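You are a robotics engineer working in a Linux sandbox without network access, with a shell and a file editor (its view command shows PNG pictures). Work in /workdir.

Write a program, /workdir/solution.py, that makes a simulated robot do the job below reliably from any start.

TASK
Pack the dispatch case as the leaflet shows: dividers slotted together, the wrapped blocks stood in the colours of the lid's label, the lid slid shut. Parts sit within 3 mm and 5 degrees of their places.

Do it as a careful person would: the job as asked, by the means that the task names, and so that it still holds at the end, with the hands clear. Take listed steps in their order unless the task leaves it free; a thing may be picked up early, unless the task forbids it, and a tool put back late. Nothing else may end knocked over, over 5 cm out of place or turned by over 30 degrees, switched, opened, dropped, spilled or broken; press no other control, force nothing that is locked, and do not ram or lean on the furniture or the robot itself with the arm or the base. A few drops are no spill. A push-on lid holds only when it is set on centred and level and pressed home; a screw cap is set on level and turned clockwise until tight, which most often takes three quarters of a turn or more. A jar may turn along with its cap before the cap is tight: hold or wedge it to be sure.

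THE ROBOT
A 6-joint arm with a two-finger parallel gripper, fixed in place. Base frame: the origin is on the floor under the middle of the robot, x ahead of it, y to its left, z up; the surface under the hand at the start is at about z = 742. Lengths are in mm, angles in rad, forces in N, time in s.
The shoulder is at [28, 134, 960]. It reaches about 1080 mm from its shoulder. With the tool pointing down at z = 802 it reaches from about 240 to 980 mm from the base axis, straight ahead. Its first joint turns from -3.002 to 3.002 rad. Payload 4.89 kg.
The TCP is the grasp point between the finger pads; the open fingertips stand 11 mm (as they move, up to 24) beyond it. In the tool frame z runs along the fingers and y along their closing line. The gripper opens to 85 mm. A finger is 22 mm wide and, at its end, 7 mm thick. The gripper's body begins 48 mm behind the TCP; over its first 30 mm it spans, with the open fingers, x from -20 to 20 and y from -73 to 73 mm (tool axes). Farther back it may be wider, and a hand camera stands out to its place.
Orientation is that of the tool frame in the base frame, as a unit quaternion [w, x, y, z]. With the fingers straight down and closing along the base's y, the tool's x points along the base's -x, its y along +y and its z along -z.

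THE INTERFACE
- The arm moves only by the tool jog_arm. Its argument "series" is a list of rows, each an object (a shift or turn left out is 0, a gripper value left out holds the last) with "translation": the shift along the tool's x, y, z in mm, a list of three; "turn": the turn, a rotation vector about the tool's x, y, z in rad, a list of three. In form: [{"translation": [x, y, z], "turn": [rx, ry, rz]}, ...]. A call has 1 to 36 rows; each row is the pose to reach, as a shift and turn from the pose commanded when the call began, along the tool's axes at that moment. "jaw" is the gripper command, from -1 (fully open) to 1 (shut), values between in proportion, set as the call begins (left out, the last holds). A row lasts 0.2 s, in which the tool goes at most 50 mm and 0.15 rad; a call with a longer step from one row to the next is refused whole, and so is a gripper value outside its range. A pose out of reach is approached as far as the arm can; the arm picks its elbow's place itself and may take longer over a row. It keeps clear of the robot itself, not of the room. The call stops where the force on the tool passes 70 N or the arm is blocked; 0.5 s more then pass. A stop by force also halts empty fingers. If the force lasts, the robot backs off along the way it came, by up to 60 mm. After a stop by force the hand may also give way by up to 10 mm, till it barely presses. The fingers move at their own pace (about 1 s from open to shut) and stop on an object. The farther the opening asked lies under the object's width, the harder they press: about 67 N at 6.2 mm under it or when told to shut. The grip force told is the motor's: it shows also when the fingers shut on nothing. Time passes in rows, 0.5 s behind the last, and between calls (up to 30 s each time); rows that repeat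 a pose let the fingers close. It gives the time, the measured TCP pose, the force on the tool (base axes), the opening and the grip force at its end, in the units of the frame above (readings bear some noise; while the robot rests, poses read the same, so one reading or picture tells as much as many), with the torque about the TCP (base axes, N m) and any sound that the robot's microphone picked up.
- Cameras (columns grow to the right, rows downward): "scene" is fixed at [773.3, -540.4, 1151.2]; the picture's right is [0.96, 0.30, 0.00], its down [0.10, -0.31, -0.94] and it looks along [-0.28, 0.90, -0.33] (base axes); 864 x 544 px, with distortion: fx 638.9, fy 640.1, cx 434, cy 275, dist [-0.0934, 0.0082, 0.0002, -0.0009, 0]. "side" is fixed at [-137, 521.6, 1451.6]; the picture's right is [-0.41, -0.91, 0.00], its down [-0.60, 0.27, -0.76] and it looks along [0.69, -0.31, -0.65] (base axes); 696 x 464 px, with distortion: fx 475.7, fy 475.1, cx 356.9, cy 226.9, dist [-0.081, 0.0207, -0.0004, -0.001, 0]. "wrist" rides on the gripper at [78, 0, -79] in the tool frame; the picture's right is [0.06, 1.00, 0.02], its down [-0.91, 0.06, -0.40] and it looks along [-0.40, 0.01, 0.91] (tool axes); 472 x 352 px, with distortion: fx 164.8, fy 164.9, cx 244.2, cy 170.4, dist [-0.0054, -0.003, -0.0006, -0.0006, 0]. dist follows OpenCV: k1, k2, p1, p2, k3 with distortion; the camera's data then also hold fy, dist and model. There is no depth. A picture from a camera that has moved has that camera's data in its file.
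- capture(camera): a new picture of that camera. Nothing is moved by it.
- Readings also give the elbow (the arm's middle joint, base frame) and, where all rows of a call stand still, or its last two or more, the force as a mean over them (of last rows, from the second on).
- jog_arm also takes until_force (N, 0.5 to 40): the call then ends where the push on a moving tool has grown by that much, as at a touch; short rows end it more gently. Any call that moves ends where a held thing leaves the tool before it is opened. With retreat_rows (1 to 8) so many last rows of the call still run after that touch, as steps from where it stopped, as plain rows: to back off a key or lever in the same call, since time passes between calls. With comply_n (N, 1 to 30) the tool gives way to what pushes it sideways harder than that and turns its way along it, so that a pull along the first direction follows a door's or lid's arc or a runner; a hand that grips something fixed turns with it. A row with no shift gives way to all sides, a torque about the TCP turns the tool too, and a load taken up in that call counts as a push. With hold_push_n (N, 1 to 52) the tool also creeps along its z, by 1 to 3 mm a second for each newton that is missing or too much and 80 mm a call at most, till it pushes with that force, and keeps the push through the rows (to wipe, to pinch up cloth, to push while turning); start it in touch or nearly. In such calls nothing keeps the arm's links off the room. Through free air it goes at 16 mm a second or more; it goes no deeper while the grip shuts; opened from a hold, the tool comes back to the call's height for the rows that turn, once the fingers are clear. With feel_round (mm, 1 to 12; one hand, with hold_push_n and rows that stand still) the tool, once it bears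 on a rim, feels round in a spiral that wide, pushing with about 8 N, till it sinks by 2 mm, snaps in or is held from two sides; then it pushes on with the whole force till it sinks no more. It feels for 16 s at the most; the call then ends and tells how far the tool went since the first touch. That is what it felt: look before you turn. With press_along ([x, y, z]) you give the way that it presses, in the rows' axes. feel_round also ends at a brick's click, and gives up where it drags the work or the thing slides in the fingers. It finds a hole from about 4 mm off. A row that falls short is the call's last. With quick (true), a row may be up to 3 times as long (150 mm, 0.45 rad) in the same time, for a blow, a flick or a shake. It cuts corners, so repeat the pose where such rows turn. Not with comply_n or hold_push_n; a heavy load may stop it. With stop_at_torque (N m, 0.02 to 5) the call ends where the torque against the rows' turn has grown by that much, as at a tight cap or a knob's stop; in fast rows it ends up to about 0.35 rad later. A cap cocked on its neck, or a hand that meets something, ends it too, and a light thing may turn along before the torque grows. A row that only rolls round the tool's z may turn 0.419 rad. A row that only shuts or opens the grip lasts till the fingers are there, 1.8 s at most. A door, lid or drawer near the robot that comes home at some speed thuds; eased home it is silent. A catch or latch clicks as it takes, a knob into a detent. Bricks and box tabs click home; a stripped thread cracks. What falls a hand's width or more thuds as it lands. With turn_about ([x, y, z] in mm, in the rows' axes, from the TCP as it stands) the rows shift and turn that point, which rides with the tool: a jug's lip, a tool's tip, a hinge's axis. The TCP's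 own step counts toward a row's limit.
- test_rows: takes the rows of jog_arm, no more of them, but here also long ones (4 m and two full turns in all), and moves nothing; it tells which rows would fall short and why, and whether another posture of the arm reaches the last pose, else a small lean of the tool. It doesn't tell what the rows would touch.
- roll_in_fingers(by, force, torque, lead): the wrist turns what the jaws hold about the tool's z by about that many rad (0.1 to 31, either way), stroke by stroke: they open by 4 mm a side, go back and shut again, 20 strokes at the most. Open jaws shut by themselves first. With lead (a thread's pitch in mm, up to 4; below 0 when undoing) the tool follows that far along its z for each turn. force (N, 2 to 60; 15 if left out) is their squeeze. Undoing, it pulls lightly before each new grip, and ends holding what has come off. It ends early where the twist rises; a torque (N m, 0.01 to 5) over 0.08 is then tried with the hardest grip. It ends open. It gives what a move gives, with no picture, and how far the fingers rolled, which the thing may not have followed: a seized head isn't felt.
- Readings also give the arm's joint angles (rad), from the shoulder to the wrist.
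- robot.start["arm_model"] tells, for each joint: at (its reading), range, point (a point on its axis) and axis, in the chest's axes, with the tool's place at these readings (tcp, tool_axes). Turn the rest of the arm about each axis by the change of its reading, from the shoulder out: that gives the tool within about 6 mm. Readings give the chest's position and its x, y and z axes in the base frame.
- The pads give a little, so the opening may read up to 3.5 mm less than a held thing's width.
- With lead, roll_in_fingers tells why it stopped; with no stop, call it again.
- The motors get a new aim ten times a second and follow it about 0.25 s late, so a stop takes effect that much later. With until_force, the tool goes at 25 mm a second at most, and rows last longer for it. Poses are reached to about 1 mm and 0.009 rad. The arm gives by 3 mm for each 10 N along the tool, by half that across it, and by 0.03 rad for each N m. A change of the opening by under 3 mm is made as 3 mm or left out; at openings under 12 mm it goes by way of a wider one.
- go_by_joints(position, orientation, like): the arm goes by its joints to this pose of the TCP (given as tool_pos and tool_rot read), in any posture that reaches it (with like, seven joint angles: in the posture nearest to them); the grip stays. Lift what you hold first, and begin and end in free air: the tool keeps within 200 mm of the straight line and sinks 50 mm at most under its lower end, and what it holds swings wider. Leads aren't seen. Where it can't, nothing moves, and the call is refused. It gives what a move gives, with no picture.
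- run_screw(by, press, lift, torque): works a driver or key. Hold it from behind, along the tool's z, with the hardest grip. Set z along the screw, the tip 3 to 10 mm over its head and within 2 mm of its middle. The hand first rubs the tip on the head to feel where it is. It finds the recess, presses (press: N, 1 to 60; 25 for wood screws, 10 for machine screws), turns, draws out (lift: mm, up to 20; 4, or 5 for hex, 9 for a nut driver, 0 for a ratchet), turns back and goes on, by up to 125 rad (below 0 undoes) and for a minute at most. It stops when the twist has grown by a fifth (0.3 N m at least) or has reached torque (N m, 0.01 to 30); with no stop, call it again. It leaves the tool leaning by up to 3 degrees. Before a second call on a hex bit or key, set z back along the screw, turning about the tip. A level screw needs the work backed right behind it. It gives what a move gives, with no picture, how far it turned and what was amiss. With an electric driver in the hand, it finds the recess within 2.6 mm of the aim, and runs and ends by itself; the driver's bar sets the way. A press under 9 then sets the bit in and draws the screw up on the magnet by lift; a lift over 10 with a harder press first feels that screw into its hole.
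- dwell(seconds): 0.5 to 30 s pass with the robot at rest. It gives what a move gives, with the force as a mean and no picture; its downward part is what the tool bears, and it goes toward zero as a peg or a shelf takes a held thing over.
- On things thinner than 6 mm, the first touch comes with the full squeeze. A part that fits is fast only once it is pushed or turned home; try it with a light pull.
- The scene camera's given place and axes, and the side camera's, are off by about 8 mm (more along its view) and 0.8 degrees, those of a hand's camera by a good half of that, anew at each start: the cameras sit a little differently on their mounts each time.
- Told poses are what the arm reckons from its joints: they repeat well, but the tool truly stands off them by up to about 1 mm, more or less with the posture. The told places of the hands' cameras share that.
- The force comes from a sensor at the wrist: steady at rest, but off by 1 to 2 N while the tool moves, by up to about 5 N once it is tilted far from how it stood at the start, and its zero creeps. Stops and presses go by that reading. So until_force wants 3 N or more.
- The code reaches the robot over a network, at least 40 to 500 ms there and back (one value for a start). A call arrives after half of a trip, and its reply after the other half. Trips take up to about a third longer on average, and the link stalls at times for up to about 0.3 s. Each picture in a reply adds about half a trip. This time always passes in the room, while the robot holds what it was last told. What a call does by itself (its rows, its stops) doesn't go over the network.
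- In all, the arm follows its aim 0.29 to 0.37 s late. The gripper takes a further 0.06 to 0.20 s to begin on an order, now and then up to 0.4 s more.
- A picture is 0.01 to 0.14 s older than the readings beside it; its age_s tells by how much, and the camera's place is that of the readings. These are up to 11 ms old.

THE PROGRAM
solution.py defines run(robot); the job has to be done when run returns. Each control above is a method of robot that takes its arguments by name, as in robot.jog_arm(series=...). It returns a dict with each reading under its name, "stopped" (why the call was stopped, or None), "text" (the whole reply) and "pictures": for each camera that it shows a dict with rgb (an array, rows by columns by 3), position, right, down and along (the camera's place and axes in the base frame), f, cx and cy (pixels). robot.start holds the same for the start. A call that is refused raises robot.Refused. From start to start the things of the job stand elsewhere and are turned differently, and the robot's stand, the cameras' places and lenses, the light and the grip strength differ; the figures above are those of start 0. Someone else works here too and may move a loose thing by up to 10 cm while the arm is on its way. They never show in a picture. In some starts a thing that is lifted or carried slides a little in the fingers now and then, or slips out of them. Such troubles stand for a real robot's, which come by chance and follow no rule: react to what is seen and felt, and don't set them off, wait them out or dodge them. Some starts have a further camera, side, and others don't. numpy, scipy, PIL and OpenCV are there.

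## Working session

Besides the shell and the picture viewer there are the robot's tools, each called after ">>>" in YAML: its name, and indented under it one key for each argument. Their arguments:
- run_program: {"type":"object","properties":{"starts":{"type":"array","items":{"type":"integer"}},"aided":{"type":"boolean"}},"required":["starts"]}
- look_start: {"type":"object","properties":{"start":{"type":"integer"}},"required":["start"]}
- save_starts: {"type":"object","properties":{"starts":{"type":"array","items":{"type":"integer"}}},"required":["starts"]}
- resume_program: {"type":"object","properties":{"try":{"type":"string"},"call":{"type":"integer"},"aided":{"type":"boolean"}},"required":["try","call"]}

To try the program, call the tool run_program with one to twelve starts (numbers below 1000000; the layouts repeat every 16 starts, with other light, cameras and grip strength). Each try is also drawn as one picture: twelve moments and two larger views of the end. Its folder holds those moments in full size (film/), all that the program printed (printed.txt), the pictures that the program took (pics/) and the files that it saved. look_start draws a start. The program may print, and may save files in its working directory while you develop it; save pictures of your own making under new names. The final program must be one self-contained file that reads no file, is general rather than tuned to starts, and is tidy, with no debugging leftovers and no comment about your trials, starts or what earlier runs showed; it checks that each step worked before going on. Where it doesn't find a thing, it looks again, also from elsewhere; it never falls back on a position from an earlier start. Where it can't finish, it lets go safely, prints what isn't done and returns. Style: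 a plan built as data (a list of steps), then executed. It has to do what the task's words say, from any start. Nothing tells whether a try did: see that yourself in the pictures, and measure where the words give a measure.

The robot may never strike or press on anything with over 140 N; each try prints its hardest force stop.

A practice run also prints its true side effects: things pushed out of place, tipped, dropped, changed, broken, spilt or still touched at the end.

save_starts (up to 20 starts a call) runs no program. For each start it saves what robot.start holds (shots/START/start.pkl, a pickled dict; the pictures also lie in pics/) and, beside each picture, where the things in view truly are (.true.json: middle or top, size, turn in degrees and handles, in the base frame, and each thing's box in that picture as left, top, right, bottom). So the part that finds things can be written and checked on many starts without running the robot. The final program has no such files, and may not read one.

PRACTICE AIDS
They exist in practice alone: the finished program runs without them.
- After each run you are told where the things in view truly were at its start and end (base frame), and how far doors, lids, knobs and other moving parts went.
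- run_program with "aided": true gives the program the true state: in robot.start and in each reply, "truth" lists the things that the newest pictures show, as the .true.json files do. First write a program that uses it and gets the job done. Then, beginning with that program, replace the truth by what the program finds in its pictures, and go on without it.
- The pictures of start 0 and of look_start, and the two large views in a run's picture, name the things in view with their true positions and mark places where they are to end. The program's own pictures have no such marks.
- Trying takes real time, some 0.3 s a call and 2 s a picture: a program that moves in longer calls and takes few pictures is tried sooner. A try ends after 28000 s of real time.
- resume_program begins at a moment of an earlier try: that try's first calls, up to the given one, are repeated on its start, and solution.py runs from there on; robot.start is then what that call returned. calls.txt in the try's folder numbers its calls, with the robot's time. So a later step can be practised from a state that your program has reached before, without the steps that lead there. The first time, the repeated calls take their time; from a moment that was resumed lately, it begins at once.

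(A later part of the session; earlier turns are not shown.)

```bash
cd /workdir && wc -l src/*.py && cat build.sh && cat src/p1_arm.py src/p2_shapes.py
```

```text
  203 src/p1_arm.py
  202 src/p2_shapes.py
  342 src/p3_vision.py
  356 src/p4_bench.py
  670 src/p5_skills.py
   44 src/p6_plan.py
 1817 total
#!/bin/bash
cd /workdir; if [ "$1" = final ]; then cat src/p*.py > solution.py; else cat src/p*.py dev/tail.py $1 > solution.py; fi; python3 -c "import solution" && wc -l solution.py
"""Pack the dispatch case: slot the dividers in, stand the blocks as the lid's label shows, slide the lid shut.

Lengths are in mm, angles in rad, forces in N. A pose is a 4 x 4 matrix in the base frame.
"""
from contextlib import suppress
from copy import copy
from dataclasses import dataclass, replace
from functools import lru_cache
from itertools import combinations, groupby, islice, product

import cv2
import numpy as np
from scipy.ndimage import map_coordinates
from scipy.spatial.transform import Rotation

PI = np.pi
UP = np.array([0.0, 0.0, 1.0])


class Trouble(Exception):
    """A step did not go as it should; it may be tried again."""


# ---------------------------------------------------------------- poses

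def wrap(angle, period=2 * PI):
    return (angle + period / 2) % period - period / 2


def unit(angle):
    return np.array([np.cos(angle), np.sin(angle)])


def shift(x=0.0, y=0.0, z=0.0):
    pose = np.eye(4)
    pose[:3, 3] = x, y, z
    return pose


def turn(x=0.0, y=0.0, z=0.0):
    pose = np.eye(4)
    pose[:3, :3] = cv2.Rodrigues(np.array([x, y, z], float))[0]
    return pose


def inv(pose):
    out = np.eye(4)
    out[:3, :3] = pose[:3, :3].T
    out[:3, 3] = -pose[:3, :3].T @ pose[:3, 3]
    return out


def apply(pose, points):
    return np.asarray(points) @ pose[:3, :3].T + pose[:3, 3]


def rotvec(pose):
    return Rotation.from_matrix(pose[:3, :3]).as_rotvec()


def yaw_of(pose):
    """The heading of a pose's x axis, taken from its y axis so that a lean about y doesn't matter."""
    return np.arctan2(-pose[0, 1], pose[1, 1])


def up_axis(pose):
    """The one of a pose's own six axis directions that points most upward."""
    return np.sign(pose[2, :3]) * (np.arange(3) == np.abs(pose[2, :3]).argmax())


def pointing_down(x, y, z, yaw, lean=0.0):
    """A tool pose with the hand camera towards `yaw`; `lean` swings the fingers away from the camera's side."""
    return shift(x, y, z) @ turn(z=yaw) @ turn(x=PI) @ turn(y=-lean)


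def backed_off(tool, by):
    """A tool pose drawn back as steeply as is possible without moving the pads sideways."""
    way = UP - tool[:3, 1] * tool[2, 1]
    return shift(*by * way / np.linalg.norm(way)) @ tool


# ---------------------------------------------------------------- the arm

UPPER_ARM, FOREARM, WRIST_ASIDE, WRIST_LINK, HAND_LENGTH = 425.0, 392.0, 134.0, 100.0, 242.0
ROLL_LIMIT = 2.9
FULL_OPENING, FINGER_HALF = 85.0, 11.0
LEAST_SHIFT, LEAST_TURN = 1.0, np.radians(0.5)


def fingertip(opening):
    """How far the fingertips stand beyond the TCP: they swing on links of 57.5 mm."""
    return np.sqrt(57.5 ** 2 - (opening / 2 - 5.7) ** 2) - 33.0


class Arm:
    """Moves the tool to poses in the base frame and keeps the latest readings."""

    def __init__(self, robot):
        self.robot = robot
        start = robot.start
        self.shoulder = np.add(start["chest position"], start["arm_model"]["point"][0])
        self.read(start)
        self.aim = self.pose.copy()

    def read(self, reply):
        w, x, y, z = reply["tool_rot"]
        self.pose = shift(*reply["tool_pos"])
        self.pose[:3, :3] = Rotation.from_quat([x, y, z, w]).as_matrix()
        self.opening, self.squeeze = reply["opening"], reply["gripper_force"]
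        self.force = np.array(reply.get("mean force", reply["ft_force"]), float)

    def bearing(self, point):
        return np.arctan2(point[1] - self.shoulder[1], point[0] - self.shoulder[0])

    def wrist(self, pose):
        """Where the three wrist joints lie at a tool pose, from the hand inward."""
        last = pose[:3, 3] - HAND_LENGTH * pose[:3, 2]
        x, y, _ = last - self.shoulder
        pan = np.arctan2(y, x) - np.arcsin(min(1.0, WRIST_ASIDE / np.hypot(x, y)))
        aside = np.array([-np.sin(pan), np.cos(pan), 0.0])
        link = np.cross(pose[:3, 2], aside)
        middle = last - WRIST_LINK * link / np.linalg.norm(link)
        return np.array([last, middle, middle - WRIST_ASIDE * aside])

    def posture(self, pose):
        """For a tool pose: the last joint's angle, and the reach that the arm has to spare."""
        last, middle, first = self.wrist(pose)
        x, z, link = pose[:3, 0], pose[:3, 2], last - middle
        return np.arctan2(x @ np.cross(link, z), -x @ link), UPPER_ARM + FOREARM - np.linalg.norm(first - self.shoulder)

    def reaches(self, *poses):
        return all(abs(roll) < ROLL_LIMIT and spare > 5 for roll, spare in map(self.posture, poses))

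    def nearer(self, pose, by):
        return shift(*-by * unit(self.bearing(pose[:3, 3]))) @ pose

    def within_reach(self, pose, spare=5):
        """The pose, drawn towards the shoulder as far as is needed to leave that much reach to spare."""
        for _ in range(150):
            if self.posture(pose)[1] < spare:
                pose = self.nearer(pose, 5)
        return pose

    def path(self, start, goal, step=45.0):
        """Poses `step` mm apart on the straight way to the goal, rolling the way round that the last joint allows."""
        axis = np.cross(start[:3, 2], goal[:3, 2])
        swing = axis / np.sinc(np.arctan2(np.linalg.norm(axis), start[:3, 2] @ goal[:3, 2]) / PI)
        twist = yaw_of(inv(turn(*swing) @ start) @ goal)
        before, untwisted, after = (self.posture(pose)[0] for pose in (start, goal @ turn(z=-twist), goal))
        about = after - before - wrap(untwisted - before)
        twist = about + wrap(twist - about)
        way = goal[:3, 3] - start[:3, 3]
        count = int(max(np.linalg.norm(way) / step, np.linalg.norm([twist, *swing]) / 0.145) - 1e-6) + 1
        poses = []
        for part in np.arange(1, count + 1) / count:
            pose = turn(*swing * part) @ start @ turn(z=twist * part)
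            pose[:3, 3] = start[:3, 3] + way * part
            poses.append(pose)
        return poses

    def follow(self, poses, **options):
        """Goes through the poses, one row each. False if the arm stopped or fell short."""
        for first in range(0, len(poses), 36):
            part = poses[first:first + 36]
            steps = [inv(self.aim) @ pose for pose in part]
            rows = [{"translation": s[:3, 3].tolist(), "turn": rotvec(s).tolist()} for s in steps]
            try:
                reply = self.robot.jog_arm(series=rows, **options)
            except self.robot.Refused as refusal:
                raise Trouble(f"the arm refused a move: {refusal}") from refusal
            self.read(reply)
            if reply["stopped"] or "out of reach" in reply["text"]:
                self.aim = self.pose.copy()
                return False
            self.aim = part[-1]
        return True

    def move(self, goal, step=45.0, rest=0, **options):
        """Goes straight to the goal by `step` mm a row and stands there for `rest` rows."""
        return self.follow(self.path(self.aim, goal, step) + [goal] * rest, **options)

    def move_by(self, way, **options):
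        return self.move(shift(*way) @ self.aim, **options)

    def correct(self, error, **options):
        """Makes up for an error, given in the tool's frame, in whole steps of the arm. Returns the steps made."""
        shifts, turns = np.fix(error[:3, 3] / LEAST_SHIFT + 0.4 * np.sign(error[:3, 3])), rotvec(error) / LEAST_TURN
        turns = np.fix(turns + 0.4 * np.sign(turns))
        steps = np.abs([shifts, turns]).max()
        if steps and not self.move(self.aim @ shift(*shifts * LEAST_SHIFT) @ turn(*turns * LEAST_TURN), **options):
            raise Trouble("the hand met something")
        return steps

    def jaws(self, opening):
        self.follow([self.aim], jaw=jaw_command(opening))

    def mean_squeeze(self):
        return np.mean([self.robot.dwell(seconds=0.5)["gripper_force"] for _ in range(3)] + [self.squeeze])


def jaw_command(opening):
    return float(np.clip(1 - 2 * opening / FULL_OPENING, -1, 1))


# ---------------------------------------------------------------- the parts
# Nominal sizes; all parts share one scale, which is measured. A part's origin is under its middle.
# The case's x axis points to the end where the lid enters; its green stripe is on the -y side.

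PITCH, BOARD = 35.0, 6.0
CASE_X, CASE_Y, WALL = 77.5, 60.0, 10.5
FLOOR, SILL, LIP, RIM = 8.0, 68.8, 76.3, 81.3
GROOVE_HALF, GROOVE_DEPTH = 3.6, 4.8
DIVIDER_HALF = {"long": 70.7, "short": 53.2}
DIVIDER_TOP = 33.0
NOTCHES = {"long": (-1, 0, 1), "short": (-0.5, 0.5)}
NOTCH_HALF, CHAMFER = 3.2, 2.0
BLOCK_SIDE, BLOCK_TOP, BLOCK_BEVEL = 25.0, 58.0, 0.5
LID_X, LID_Y = 71.8, 52.9
LABEL_PITCH, LABEL_CELL = np.array([33.0, 29.15]), np.array([11.87, 10.98])
KNOB_WIDTH, KNOB_TOP = 20.0, 28.0
COLUMNS, ROWS = (-1.5, -0.5, 0.5, 1.5), (1, 0, -1)
COUNTS = {"long": 2, "short": 3, "block": 12}
RACK_X, RACK_Y, RACK_TOP = 48.0, 85.0, 13.0
LEAFLET_HALF, LEAFLET_BACK, LEAFLET_TOP = 220.0, 150.0, 295.0


class Shape:
    """Points along a part's edges, each with its edge's direction, and the boxes that make up its bulk."""

    def __init__(self, edges, boxes, top):
        points, directions = [], []
        for a, b in np.array(edges, float):
            length = np.linalg.norm(b - a)
            count = max(1, int((length - 1.5) / 2.5))
            along = (np.arange(count) - (count - 1) / 2) * 2.5
            points.append((a + b) / 2 + np.outer(along, (b - a) / length))
            directions.append(np.tile((b - a) / length, (count, 1)))
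        self.points, self.directions = np.vstack(points), np.vstack(directions)
        self.boxes = np.sort(np.array(boxes, float), axis=1)
        self.top = top


def rectangle(x0, x1, y0, y1, z):
    corners = [(x0, y0, z), (x1, y0, z), (x1, y1, z), (x0, y1, z)]
    return [(corners[k - 1], corners[k]) for k in range(4)]


def uprights(x, y, z0, z1):
    return [((a, b, z0), (a, b, z1)) for a in (-x, x) for b in (-y, y)]


def block_shape():
    x, foot, top = BLOCK_SIDE / 2 - BLOCK_BEVEL, BLOCK_BEVEL, BLOCK_TOP - BLOCK_BEVEL
    edges = rectangle(-x, x, -x, x, top) + rectangle(-x, x, -x, x, foot) + uprights(x, x, foot, top)
    return Shape(edges, [((-x, -x, foot), (x, x, top))], top)


def grooved_line(half, across, grooves):
    """The inner edge of a wall seen from above, as points (along the wall, across it)."""
    deep = across + np.sign(across) * GROOVE_DEPTH
    line = [(-half, across)]
    for a, b in ((g * PITCH - GROOVE_HALF, g * PITCH + GROOVE_HALF) for g in grooves):
        line += [(a, across), (a, deep), (b, deep), (b, across)]
    return line + [(half, across)]


def case_shape():
    x, y = CASE_X - WALL, CASE_Y - WALL
    lines = [[(b, a, z) for a, b in grooved_line(y, side * x, (-0.5, 0.5))] for side, z in ((-1, RIM), (1, SILL))]
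    lines += [[(CASE_X, -y, SILL), (CASE_X, y, SILL)], [(-CASE_X, -CASE_Y, RIM), (-CASE_X, CASE_Y, RIM)]]
    boxes = [((-CASE_X, -CASE_Y, 0), (-x, CASE_Y, RIM)), ((x, -CASE_Y, 0), (CASE_X, CASE_Y, SILL)),
             ((-CASE_X, -CASE_Y, 0), (CASE_X, CASE_Y, FLOOR))]
    for side in (-1, 1):
        line = grooved_line(x, side * y, (-1, 0, 1))[:-1]
        line += [(CASE_X, side * y), (CASE_X, side * CASE_Y), (-CASE_X, side * CASE_Y)]
        lines.append([(a, b, RIM) for a, b in line])
        boxes.append(((-CASE_X, side * y, 0), (CASE_X, side * CASE_Y, RIM)))
    edges = [pair for line in lines for pair in zip(line, line[1:])]
    return Shape(edges + uprights(CASE_X, CASE_Y, 0, RIM), boxes, RIM)


def divider_shape(kind):
    """A standing divider, without its foot, which the rack may hide. The long ones have their notches up."""
    x, y, top = DIVIDER_HALF[kind], BOARD / 2, DIVIDER_TOP
    if kind == "long":
        ends = [-x] + [g * PITCH + side * (NOTCH_HALF + CHAMFER) for g in NOTCHES[kind] for side in (-1, 1)] + [x]
        edges = uprights(x, y, CHAMFER, top)
    else:
        ends, edges = [CHAMFER / 2 - x, x - CHAMFER / 2], uprights(x, y, 0, top - CHAMFER)
    edges += [edge for a, b in zip(ends[::2], ends[1::2]) for edge in rectangle(a, b, -y, y, top)]
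    return Shape(edges, [((-x, -y, 0), (x, y, top))], top)


def fallen_divider_shape(kind):
    """A divider with the whole outline of both its faces."""
    x, y, top = DIVIDER_HALF[kind], BOARD / 2, DIVIDER_TOP
    notch = [(NOTCH_HALF, top / 2), (NOTCH_HALF, top - CHAMFER), (NOTCH_HALF + CHAMFER, top)]
    outline = [(x, top), (x, CHAMFER), (x - CHAMFER, 0), (CHAMFER - x, 0), (-x, CHAMFER), (-x, top)]
    outline += [(g * PITCH + side * a, z) for g in NOTCHES[kind] for side in (-1, 1) for a, z in notch[::side]]
    faces = [[(a, side * y, z if kind == "long" else top - z) for a, z in outline] for side in (-1, 1)]
    return Shape([(face[k - 1], face[k]) for face in faces for k in range(len(face))], [((-x, -y, 0), (x, y, top))], top)


def lid_shape():
    (px, py), (cx, cy), r = LABEL_PITCH, LABEL_CELL, KNOB_WIDTH / 2 + 2
    edges = rectangle(-LID_X, LID_X, -LID_Y, LID_Y, BOARD) + rectangle(-2 * px, 2 * px, -1.5 * py, 1.5 * py, BOARD)
    for i, j in product(COLUMNS, ROWS):
        edges += rectangle(i * px - cx, i * px + cx, j * py - cy, j * py + cy, BOARD)
    return Shape(edges, [((-LID_X, -LID_Y, 0), (LID_X, LID_Y, BOARD)), ((-r, -r, 0), (r, r, KNOB_TOP))], BOARD)


def rack_shape():
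    x, y, z = RACK_X, RACK_Y, RACK_TOP
    sides = [-y] + [slot * PITCH + side * GROOVE_HALF for slot in range(-2, 3) for side in (-1, 1)] + [y]
    edges = [edge for a, b in zip(sides[::2], sides[1::2]) for edge in rectangle(-x, x, a, b, z)]
    return Shape(edges, [((-x, -y, 0), (x, y, z))], z)


def leaflet_shape():
    x, y, z = LEAFLET_HALF, LEAFLET_BACK, LEAFLET_TOP
    edges = [((-x, 0, 0), (x, 0, 0)), ((-x, 0, 0), (-x, y, z)), ((x, 0, 0), (x, y, z))]
    return Shape(edges, [((-x, y * k / 20, 0), (x, y + 20, z * (k + 1) / 20)) for k in range(22)], 0.0)


SHAPES = {"case": case_shape(), "lid": lid_shape(), "block": block_shape(), "rack": rack_shape(),
          "leaflet": leaflet_shape(), **{kind: divider_shape(kind) for kind in NOTCHES}}
FALLEN_SHAPES = {**SHAPES, **{kind: fallen_divider_shape(kind) for kind in NOTCHES}}


@dataclass(eq=False)
class Thing:
    kind: str
    pose: np.ndarray
    scale: float = 1.0
    score: float = 0.0
    colour: str = ""
    fallen: bool = False

    @property
    def shape(self):
        return (FALLEN_SHAPES if self.fallen else SHAPES)[self.kind]

    @property
    def middle(self):
        """The pose of the thing's middle in its own frame."""
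        return shift(*self.shape.boxes[0].mean(0) * self.scale)

    @property
    def centre(self):
        return (self.pose @ self.middle)[:3, 3]

    @property
    def xy(self):
        return self.pose[:2, 3]

    def at(self, x=0.0, y=0.0, z=0.0):
        """The pose of a point of the thing, given in nominal sizes."""
        return self.pose @ shift(x * self.scale, y * self.scale, z * self.scale)

    def points(self, nominal):
        return apply(self.pose, np.asarray(nominal, float) * self.scale)

    def outline(self):
        return self.points(self.shape.points[::2])

    def flipped(self):
        return self.nudged(self.middle @ turn(x=PI) @ inv(self.middle))

    def twins(self):
        """The thing in all the poses in which it looks the same."""
        ends, period = ([self, self.flipped()], PI / 2) if self.kind == "block" else ([self], PI)
        return [end.nudged(turn(z=yaw)) for end in ends for yaw in np.arange(0, 2 * PI, period)]

    def resting(self, up):
        """The thing set down over the origin, with its own axis `up` pointing up."""
        low, high = self.shape.boxes[0] * self.scale
        height = np.abs(up) @ (high - low) / 2 + low[2]
        righting = turn(x=PI) if up[2] < 0 else turn(*np.cross(up, UP) * PI / 2)
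        return replace(self, pose=shift(z=height) @ righting @ inv(self.middle), fallen=up[2] < 1)

    def may_be(self, other):
        single = self.kind in ("case", "lid", "leaflet")
        apart = np.linalg.norm(self.centre - other.centre)
        return (self.kind, self.fallen) == (other.kind, other.fallen) and (single or apart < 24)

    def moved(self, motion):
        return replace(self, pose=motion @ self.pose)

    def nudged(self, motion):
        return replace(self, pose=self.pose @ motion)

    def distances(self, points):
        """How far the points are from the thing; below 0 inside it."""
        local, boxes = apply(inv(self.pose), points), self.shape.boxes[:, :, None] * self.scale
        out = np.maximum(boxes[:, 0] - local, local - boxes[:, 1])
        return (np.linalg.norm(np.maximum(out, 0), axis=2) + np.minimum(out.max(2), 0)).min(0)

    def hides(self, eye, points, margin=-0.3):
        """Which of the points the thing covers, seen from `eye`."""
        eye, points = (apply(inv(self.pose), p) / self.scale for p in (eye, points))
        boxes = self.shape.boxes + np.array([[-margin], [margin]])
        hits = (boxes[:, :, None] - eye) / (points - eye + 1e-9)
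        enter, leave = hits.min(1).max(2), hits.max(1).min(2)
        return ((enter < leave) & (enter < 1) & (leave > 0)).any(0)
```

```bash
cd /workdir && cat src/p3_vision.py
```

```text
# ---------------------------------------------------------------- pictures

def hand_hulls(opening):
    """The hand as convex solids in the tool frame, each given by its corners."""
    half, tip = opening / 2, fingertip(opening)
    sections = [[(11, half, tip), (11, half + 7, tip), (8, half + 14, tip - 8), (11, half, tip - 46),
                 (8, half + 15, tip - 46)],
                [(14, half, tip - 40), (14, half + 35, tip - 46), (14, 72, -62), (14, 75, -85), (20, 4, -85),
                 (20, half, tip - 60)],
                [(20, 0, -48), (20, 20, -48), (38, 0, -85), (38, 45, -85)]]
    return [np.array([(a * x, b * y, z) for x, y, z in section for a in (-1, 1)])
            for section in sections for b in (-1, 1)]


@lru_cache
def hand_points(opening):
    """Points all over the hand, its camera and the wrist, in the tool frame."""
    boxes = [((20, 100), (-25, 25), (-115, -70)), ((-62, -30), (-25, 25), (-120, -73)), ((-45, 45), (-45, 45), (-300, -120))]
    hulls = hand_hulls(opening) + [np.array(list(product(*box))) for box in boxes]
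    lines = [np.linspace(a, b, 5) for hull in hulls for a, b in combinations(hull, 2)]
    return np.unique(np.vstack(lines).round(1), axis=0)


def told_pose(picture):
    pose = shift(*picture["position"])
    pose[:3, :3] = Rotation.from_matrix(np.array([picture["right"], picture["down"], picture["along"]]).T).as_matrix()
    return pose


class View:
    """A picture of the hand camera. `bracket` is its told pose on the tool; `mount`, shared by all views, corrects it."""

    def __init__(self, picture, bracket, mount, opening):
        self.told, self.mount = told_pose(picture), mount
        self.tool = self.told @ inv(bracket)
        self.focal = np.array([picture["f"], picture.get("fy", picture["f"])])
        self.centre = np.array([picture["cx"], picture["cy"]])
        self.dist = np.array(picture.get("dist", np.zeros(5)), float)
        self.rgb = np.asarray(picture["rgb"], np.float32)
        self.covers, self.ground = [], np.zeros(3)
        hand = np.zeros(self.rgb.shape[:2], np.uint8)
        for hull in hand_hulls(opening):
            local = apply(inv(self.pose) @ self.tool, hull)
            corners = local[:, :2] / np.maximum(local[:, 2:], 3.0) * self.focal + self.centre
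            cv2.fillConvexPoly(hand, cv2.convexHull(corners.round().astype(np.int32)), 1)
        self.free = cv2.dilate(hand, np.ones((7, 7), np.uint8)) == 0
        self.free[:3] = self.free[-3:] = self.free[:, :3] = self.free[:, -3:] = False

    @property
    def pose(self):
        return self.told @ self.mount

    def moved(self, motion):
        view = copy(self)
        view.told = motion @ self.told
        return view

    def pixels(self, local):
        """Where points given in the camera's frame fall in the picture."""
        depth = np.maximum(local[..., 2], np.hypot(local[..., 0], local[..., 1]) / 2.6 + 1e-6)
        x, y = local[..., 0] / depth, local[..., 1] / depth
        k1, k2, p1, p2, k3 = self.dist
        r2 = x * x + y * y
        radial = 1 + r2 * (k1 + r2 * (k2 + r2 * k3))
        u = x * radial + 2 * p1 * x * y + p2 * (r2 + 2 * x * x)
        v = y * radial + 2 * p2 * x * y + p1 * (r2 + 2 * y * y)
        return np.stack([u, v], -1) * self.focal + self.centre

    def shows(self, local):
        """Pixels of points in the camera's frame, and which of them are in the picture and clear of the hand."""
        uv = self.pixels(local)
        rows, columns = self.free.shape
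        seen = self.free[np.clip(uv[..., 1] + 0.5, 0, rows - 1).astype(int),
                         np.clip(uv[..., 0] + 0.5, 0, columns - 1).astype(int)]
        return uv, seen & (np.hypot(local[..., 0], local[..., 1]) < 1.7 * local[..., 2])

    def colours(self, points):
        """The colours at points in the base frame (an array of rows by columns), and which points are seen."""
        uv, seen = self.shows(apply(inv(self.pose), points))
        return cv2.remap(self.rgb, uv.astype(np.float32), None, cv2.INTER_LINEAR, None, cv2.BORDER_REPLICATE), seen

    def tones(self, points):
        """Like `colours`, but as logarithms and against the colour of the bench top."""
        colours, seen = self.colours(points)
        return np.log(colours + 10) - self.ground, seen

    def balance(self, ground, z):
        """Takes the commonest colour near `ground` for that of the bench top: the exposure varies."""
        self.ground = ground
        tones, seen = self.tones(plane_grid(self.pose[:2, 3], 300, z, 6))
        tones, mode = np.vstack([tones[seen], np.zeros((20, 3))]), np.zeros(3)
        for _ in range(8):
            off = tones - mode
            weights = np.exp(-0.5 * ((off - 0.7 * off.mean(1, keepdims=True)) ** 2).sum(1) / 0.06 ** 2)
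            mode = weights @ tones / weights.sum()
        self.ground = ground + mode

    def smooth(self, uv):
        return np.stack([map_coordinates(self.rgb[..., c], [uv[..., 1], uv[..., 0]], order=3, prefilter=False,
                                         mode="nearest") for c in range(3)], -1)

    def edges_near(self, uv, normals, reach):
        """For each pixel the offset along its normal to the likeliest edge within reach, and that edge's contrast."""
        steps = np.arange(-reach - 1, reach + 1.01, 0.5)
        at, aside = uv[:, None] + normals[:, None] * steps[:, None], normals[:, None, ::-1] * (0.5, -0.5)
        left, right = self.smooth(at + aside), self.smooth(at - aside)
        profile = (left + right) / 2
        slope = np.linalg.norm(profile[:, 2:] - profile[:, :-2], axis=2)
        before, here, after = slope[:, :-2], slope[:, 1:-1], slope[:, 2:]
        offsets = steps[2:-2] + 0.25 * (after - before) / np.maximum(2 * here - before - after, 1e-6)
        askew = np.linalg.norm(left - right, axis=2)[:, 2:-2]
        contrast = np.sqrt(np.maximum(0, here ** 2 - 4 * askew ** 2)) / (1.5 + 0.025 * profile[:, 2:-2].mean(2))
        contrast *= (here >= before) & (here > after)
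        best = (contrast / (contrast + 3) * np.exp(-0.5 * (steps[2:-2] / reach) ** 2)).argmax(1)
        rows = np.arange(len(uv))
        return np.clip(offsets[rows, best], -reach, reach), contrast[rows, best]


# ---------------------------------------------------------------- fitting shapes to pictures

class Match:
    """The edges found in one view near those that a thing would show."""

    def __init__(self, view, thing, camera, reach):
        points = thing.points(thing.shape.points)
        local = apply(inv(camera), points)
        uv, seen = view.shows(local)
        along = view.pixels(local + thing.shape.directions @ (inv(camera) @ thing.pose)[:3, :3].T) - uv
        length = np.linalg.norm(along, axis=1)
        seen &= ~thing.hides(camera[:3, 3], points) & (length > 0.1)
        for cover in view.covers:
            if not cover.may_be(thing):
                seen &= ~cover.hides(camera[:3, 3], points, 2.0)
        self.view, self.nominal = view, thing.shape.points[seen]
        self.normals = along[seen, ::-1] * (1, -1) / length[seen, None]
        self.offsets, contrast = view.edges_near(uv[seen], self.normals, reach)
        self.found = uv[seen] + self.normals * self.offsets[:, None]
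        self.share = np.minimum(1.0, length[seen] / 0.6)
        self.weights = self.share * contrast ** 2 / (contrast ** 2 + 1)

    def misses(self, thing, camera):
        uv = self.view.pixels(apply(inv(camera) @ thing.pose, self.nominal * thing.scale))
        return ((uv - self.found) * self.normals).sum(1)


def fit(views, arrange, spread, reaches):
    """Finds the parameters with which things best lie on the edges in the views.

    `arrange(x)` gives a (thing, camera pose) for each view; `spread` is how far each parameter may be from 0.
    Returns the parameters and the share of the things' edges that the views bear out.
    """
    spread = np.array(spread, float)
    x = np.zeros(len(spread))
    for reach in reaches:
        matches = [Match(view, *placed, reach) for view, placed in zip(views, arrange(x))]
        weights = np.concatenate([m.weights for m in matches])

        def misses(at):
            return np.concatenate([m.misses(*placed) for m, placed in zip(matches, arrange(at))])

        start = misses(x)
        slopes = np.array([(misses(x + d) - start) / 1e-3 for d in np.diag(spread) * 1e-3]).T
        change = np.zeros(len(x))
        for width in reach * np.array([1.0, 0.5, 0.3, 0.25, 0.25]):
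            trust = 4 * weights / (1 + ((start + slopes @ change) / width) ** 2)
            normal = slopes.T @ (slopes * trust[:, None]) + np.eye(len(x))
            change = -np.linalg.solve(normal, slopes.T @ (trust * start) + x / spread)
        x = x + change * spread
    borne = weights * np.exp(-0.5 * (misses(x) / 0.7) ** 2)
    return x, borne.sum() / (sum(m.share.sum() for m in matches) + 5)


def settle(thing, views, spread=(6, 6, 0, 0, 0, 0.15, 0), reaches=(4, 2.5, 1.5), pivot=np.eye(4)):
    """The thing, fitted to the views. `spread` frees its x, y, z, its turns about them at `pivot`, and its scale."""
    spread = np.array(spread, float)
    free = spread > 0

    def placed(x):
        d = np.zeros(7)
        d[free] = x
        pose = thing.pose @ pivot @ shift(*d[:3]) @ turn(*d[3:6]) @ inv(pivot)
        return replace(thing, pose=pose, scale=thing.scale + d[6])

    cameras = [view.pose for view in views]
    x, score = fit(views, lambda x: product([placed(x)], cameras), spread[free], reaches)
    return replace(placed(x), score=score)


def best_fit(guesses, views, *how):
    return max((settle(guess, views, *how) for guess in guesses), key=lambda thing: thing.score, default=None)


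def calibrate(mount, sightings, reaches):
    """Fits the camera's mount, the bench's height, the scale and the things' places to (thing, view) pairs."""
    things = list({id(thing): thing for thing, _ in sightings}.values())

    def mounted(x):
        return mount @ shift(*x[:3]) @ turn(*x[3:6])

    def placed(x):
        return [replace(thing, pose=thing.pose @ shift(a, b, x[6]) @ turn(z=c), scale=thing.scale + x[7])
                for thing, (a, b, c) in zip(things, x[8:].reshape(-1, 3))]

    def arrange(x):
        moved, correction = placed(x), mounted(x)
        return [(moved[things.index(thing)], view.told @ correction) for thing, view in sightings]

    spread = [4, 4, 4, 0.01, 0.01, 0.01, 10, 0.03] + [10, 10, 0.05] * len(things)
    x, score = fit([view for _, view in sightings], arrange, spread, reaches)
    for thing, moved in zip(things, placed(x)):
        thing.pose, thing.scale = moved.pose, moved.scale
    mount[:] = mounted(x)
    return score


def plane_grid(middle, radius, z, cell):
    ticks = np.arange(-int(radius / cell), int(radius / cell) + 1) * cell
    x, y = np.meshgrid(middle[0] + ticks, middle[1] + ticks)
    return np.dstack([x, y, np.full_like(x, z)])


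def edge_field(views, grid, cover):
    """The edges that the views agree on in a level plane, as complex numbers of twice the edge normal's angle."""
    total, count = np.zeros(grid.shape[:2], np.complex64), np.zeros(grid.shape[:2], np.float32)
    for view in views:
        colours, seen = view.colours(grid)
        if cover:
            seen &= ~cover.hides(view.pose[:3, 3], grid.reshape(-1, 3), 2.0).reshape(seen.shape)
        seen = cv2.erode(seen.astype(np.uint8), np.ones((3, 3), np.uint8))
        way = grid - view.pose[:3, 3]
        weight = seen * np.minimum(1.0, 300 ** 2 * np.abs(way[..., 2]) / np.linalg.norm(way, axis=2) ** 3)
        tones = cv2.GaussianBlur(np.log(colours + 30), (0, 0), 0.6)
        dx, dy = cv2.Scharr(tones, -1, 1, 0) / 32, cv2.Scharr(tones, -1, 0, 1) / 32
        energy = cv2.dilate((dx * dx + dy * dy).sum(2), np.ones((3, 3), np.uint8))
        total += weight * ((dx + 1j * dy) ** 2).sum(2) / (energy + 0.035 ** 2)
        count += weight
    return total / np.maximum(count + 0.1, 0.3)


def candidates(model, views, middle, radius, z, count, cell=2.0, period=PI, cover=None):
    """The places within `radius` of `middle` where the top face of the model, set down at height z, fits best."""
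    points = model.points(model.shape.points)
    top = points[:, 2].max() if model.fallen else model.shape.top * model.scale
    on_top = np.isclose(points[:, 2], top)
    points = points[on_top] @ (1, 1j, 0) / cell
    normals = -(model.shape.directions[on_top] @ model.pose[:3, :3].T @ (1, 1j, 0)) ** 2
    size = int(np.abs(points).max()) + 2
    grid = plane_grid(middle, radius + size * cell, z + top, cell)
    edges = edge_field(views, grid, cover)
    planes = [np.ascontiguousarray(part, np.float32) for part in (edges.real, edges.imag)]
    best, best_yaw = np.full(edges.shape, -1.0, np.float32), np.zeros(edges.shape)
    for yaw in np.linspace(0, period, int(period * size / 1.6), endpoint=False):
        at = points * np.exp(1j * yaw) + size * (1 + 1j)
        kernel = np.zeros((2 * size + 1,) * 2, complex)
        np.add.at(kernel, (at.imag.round().astype(int), at.real.round().astype(int)), normals * np.exp(2j * yaw))
        score = sum(cv2.filter2D(plane, -1, np.float32(part / len(points)), borderType=cv2.BORDER_CONSTANT)
                    for plane, part in zip(planes, (kernel.real, kernel.imag)))
        best_yaw[score > best] = yaw
        best = np.maximum(best, score)
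    best[np.linalg.norm(grid[..., :2] - middle, axis=2) > radius] = -1
    found = []
    while len(found) < count and best.max() > 0.05:
        at = np.unravel_index(best.argmax(), best.shape)
        found.append(replace(model.moved(shift(*grid[at][:2], z) @ turn(z=best_yaw[at])), score=float(best[at])))
        cv2.circle(best, (int(at[1]), int(at[0])), 7, -1, -1)
    return found


def slanted_candidates(model, views, site, slants):
    """Like `candidates`, but round the pose `site`, in level planes and in those that rise any way at the slants."""
    found = []
    for slant, yaw in [(0, 0), *product(slants, np.arange(8) * PI / 4)]:
        plane, span = site @ turn(z=yaw) @ turn(y=slant), 45 * np.cos(slant) + 110 * np.sin(slant)
        from_plane = [view.moved(inv(plane)) for view in views]
        for depth in np.arange(-span, span, 9):
            found += [guess.moved(plane) for guess in candidates(model, from_plane, (0, 0), 120, depth, 2, 3)]
    return found


# ---------------------------------------------------------------- colours
# Each colour as its red and its red over blue, both against the bench top, and how far each may be off.

TONES = {
    "label": {"copper": (0.4, 1.15, 0.9, 0.9), "silver": (0.26, 0.0, 0.8, 0.5), "dark": (-0.45, 0.39, 0.7, 0.6)},
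    "block": {"copper": (-0.33, 1.95, 0.8, 1.2), "silver": (-0.3, 0.04, 0.8, 0.45), "dark": (-1.02, 1.08, 0.8, 1.2)},
    "long": {"cream": (0.5, 0.33, 0.55, 0.42)},
    "short": {"brown": (-0.1, 0.56, 0.75, 0.38)},
    "leaflet": {"white": (0.5, 0.1, 0.42, 0.4)},
}
SWATCHES = {
    "block": list(product((-6, 0, 6), (-6, 0, 6), range(9, 55, 9))),
    "long": [(x, 0, 31.5) for x in (-60, -55, -50, -22, -17, -12, 12, 17, 22, 50, 55, 60)],
    "short": [(x, 0, 31.5) for x in range(-44, 45, 8)],
    "leaflet": [(x, 0.5 * z, z) for x in range(-180, 181, 20) for z in (6, 18)],
}
FACE_SWATCH = list(product((-44, -26, -9, 9, 26, 44), (0,), (8, 16, 25)))


def tone_at(points, views, glare=0):
    """The red and the red over blue that the views show at the points, of which `glare` percent may look too pale."""
    red, _, blue = np.vstack([tones[seen] for tones, seen in (view.tones(points[None]) for view in views)]).T
    if not len(red):
        return np.full(2, np.inf)
    return np.array([np.percentile(red, 50 - glare / 2), np.percentile(red - blue, 50 + glare / 2)])


def tone_of(thing, views):
    swatch = FACE_SWATCH if thing.fallen and thing.kind in NOTCHES else SWATCHES[thing.kind]
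    return tone_at(thing.points(swatch), views, 50 if thing.kind == "block" else 0)


def colour_name(tone, palette):
    """The colour of the palette that a tone is nearest to; empty if it is near none."""
    off = {name: np.linalg.norm((tone - known[:2]) / known[2:]) for name, known in palette.items()}
    return min(off, key=off.get) if min(off.values()) < 1 else ""


def read_label(lid, views):
    """The colour that the lid's label shows for each cell."""
    label = {}
    for column, row in product(COLUMNS, ROWS):
        x, y = LABEL_PITCH * (column, row)
        swatch = lid.points([(x + np.sign(x) * a, y + b, BOARD) for a in (3, 7) for b in (-5, 0, 5)])
        label[column, row] = colour_name(tone_at(swatch, views), TONES["label"])
    return label


def relief(views, grid, cover):
    """How high whatever stands on each point of the bench may be, going by where the views show the bare top."""
    heights, standing = np.zeros(grid.shape[:2]), np.ones(grid.shape[:2], bool)
    for level in range(0, 150, 10):
        looks = bare = 0
        for view in views:
            tones, seen = view.tones(grid + level * UP)
            seen[standing & seen] = ~cover.hides(view.pose[:3, 3], grid[standing & seen] + level * UP, 3.0)
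            shade = tones.mean(2)
            tint = np.linalg.norm(tones - shade[..., None], axis=2)
            looks, bare = looks + seen, bare + (seen & (tint < 0.09) & (-0.45 < shade) & (shade < 0.2))
        standing &= bare <= 0.25 * looks
        heights[standing] = level + 10
    return heights
```

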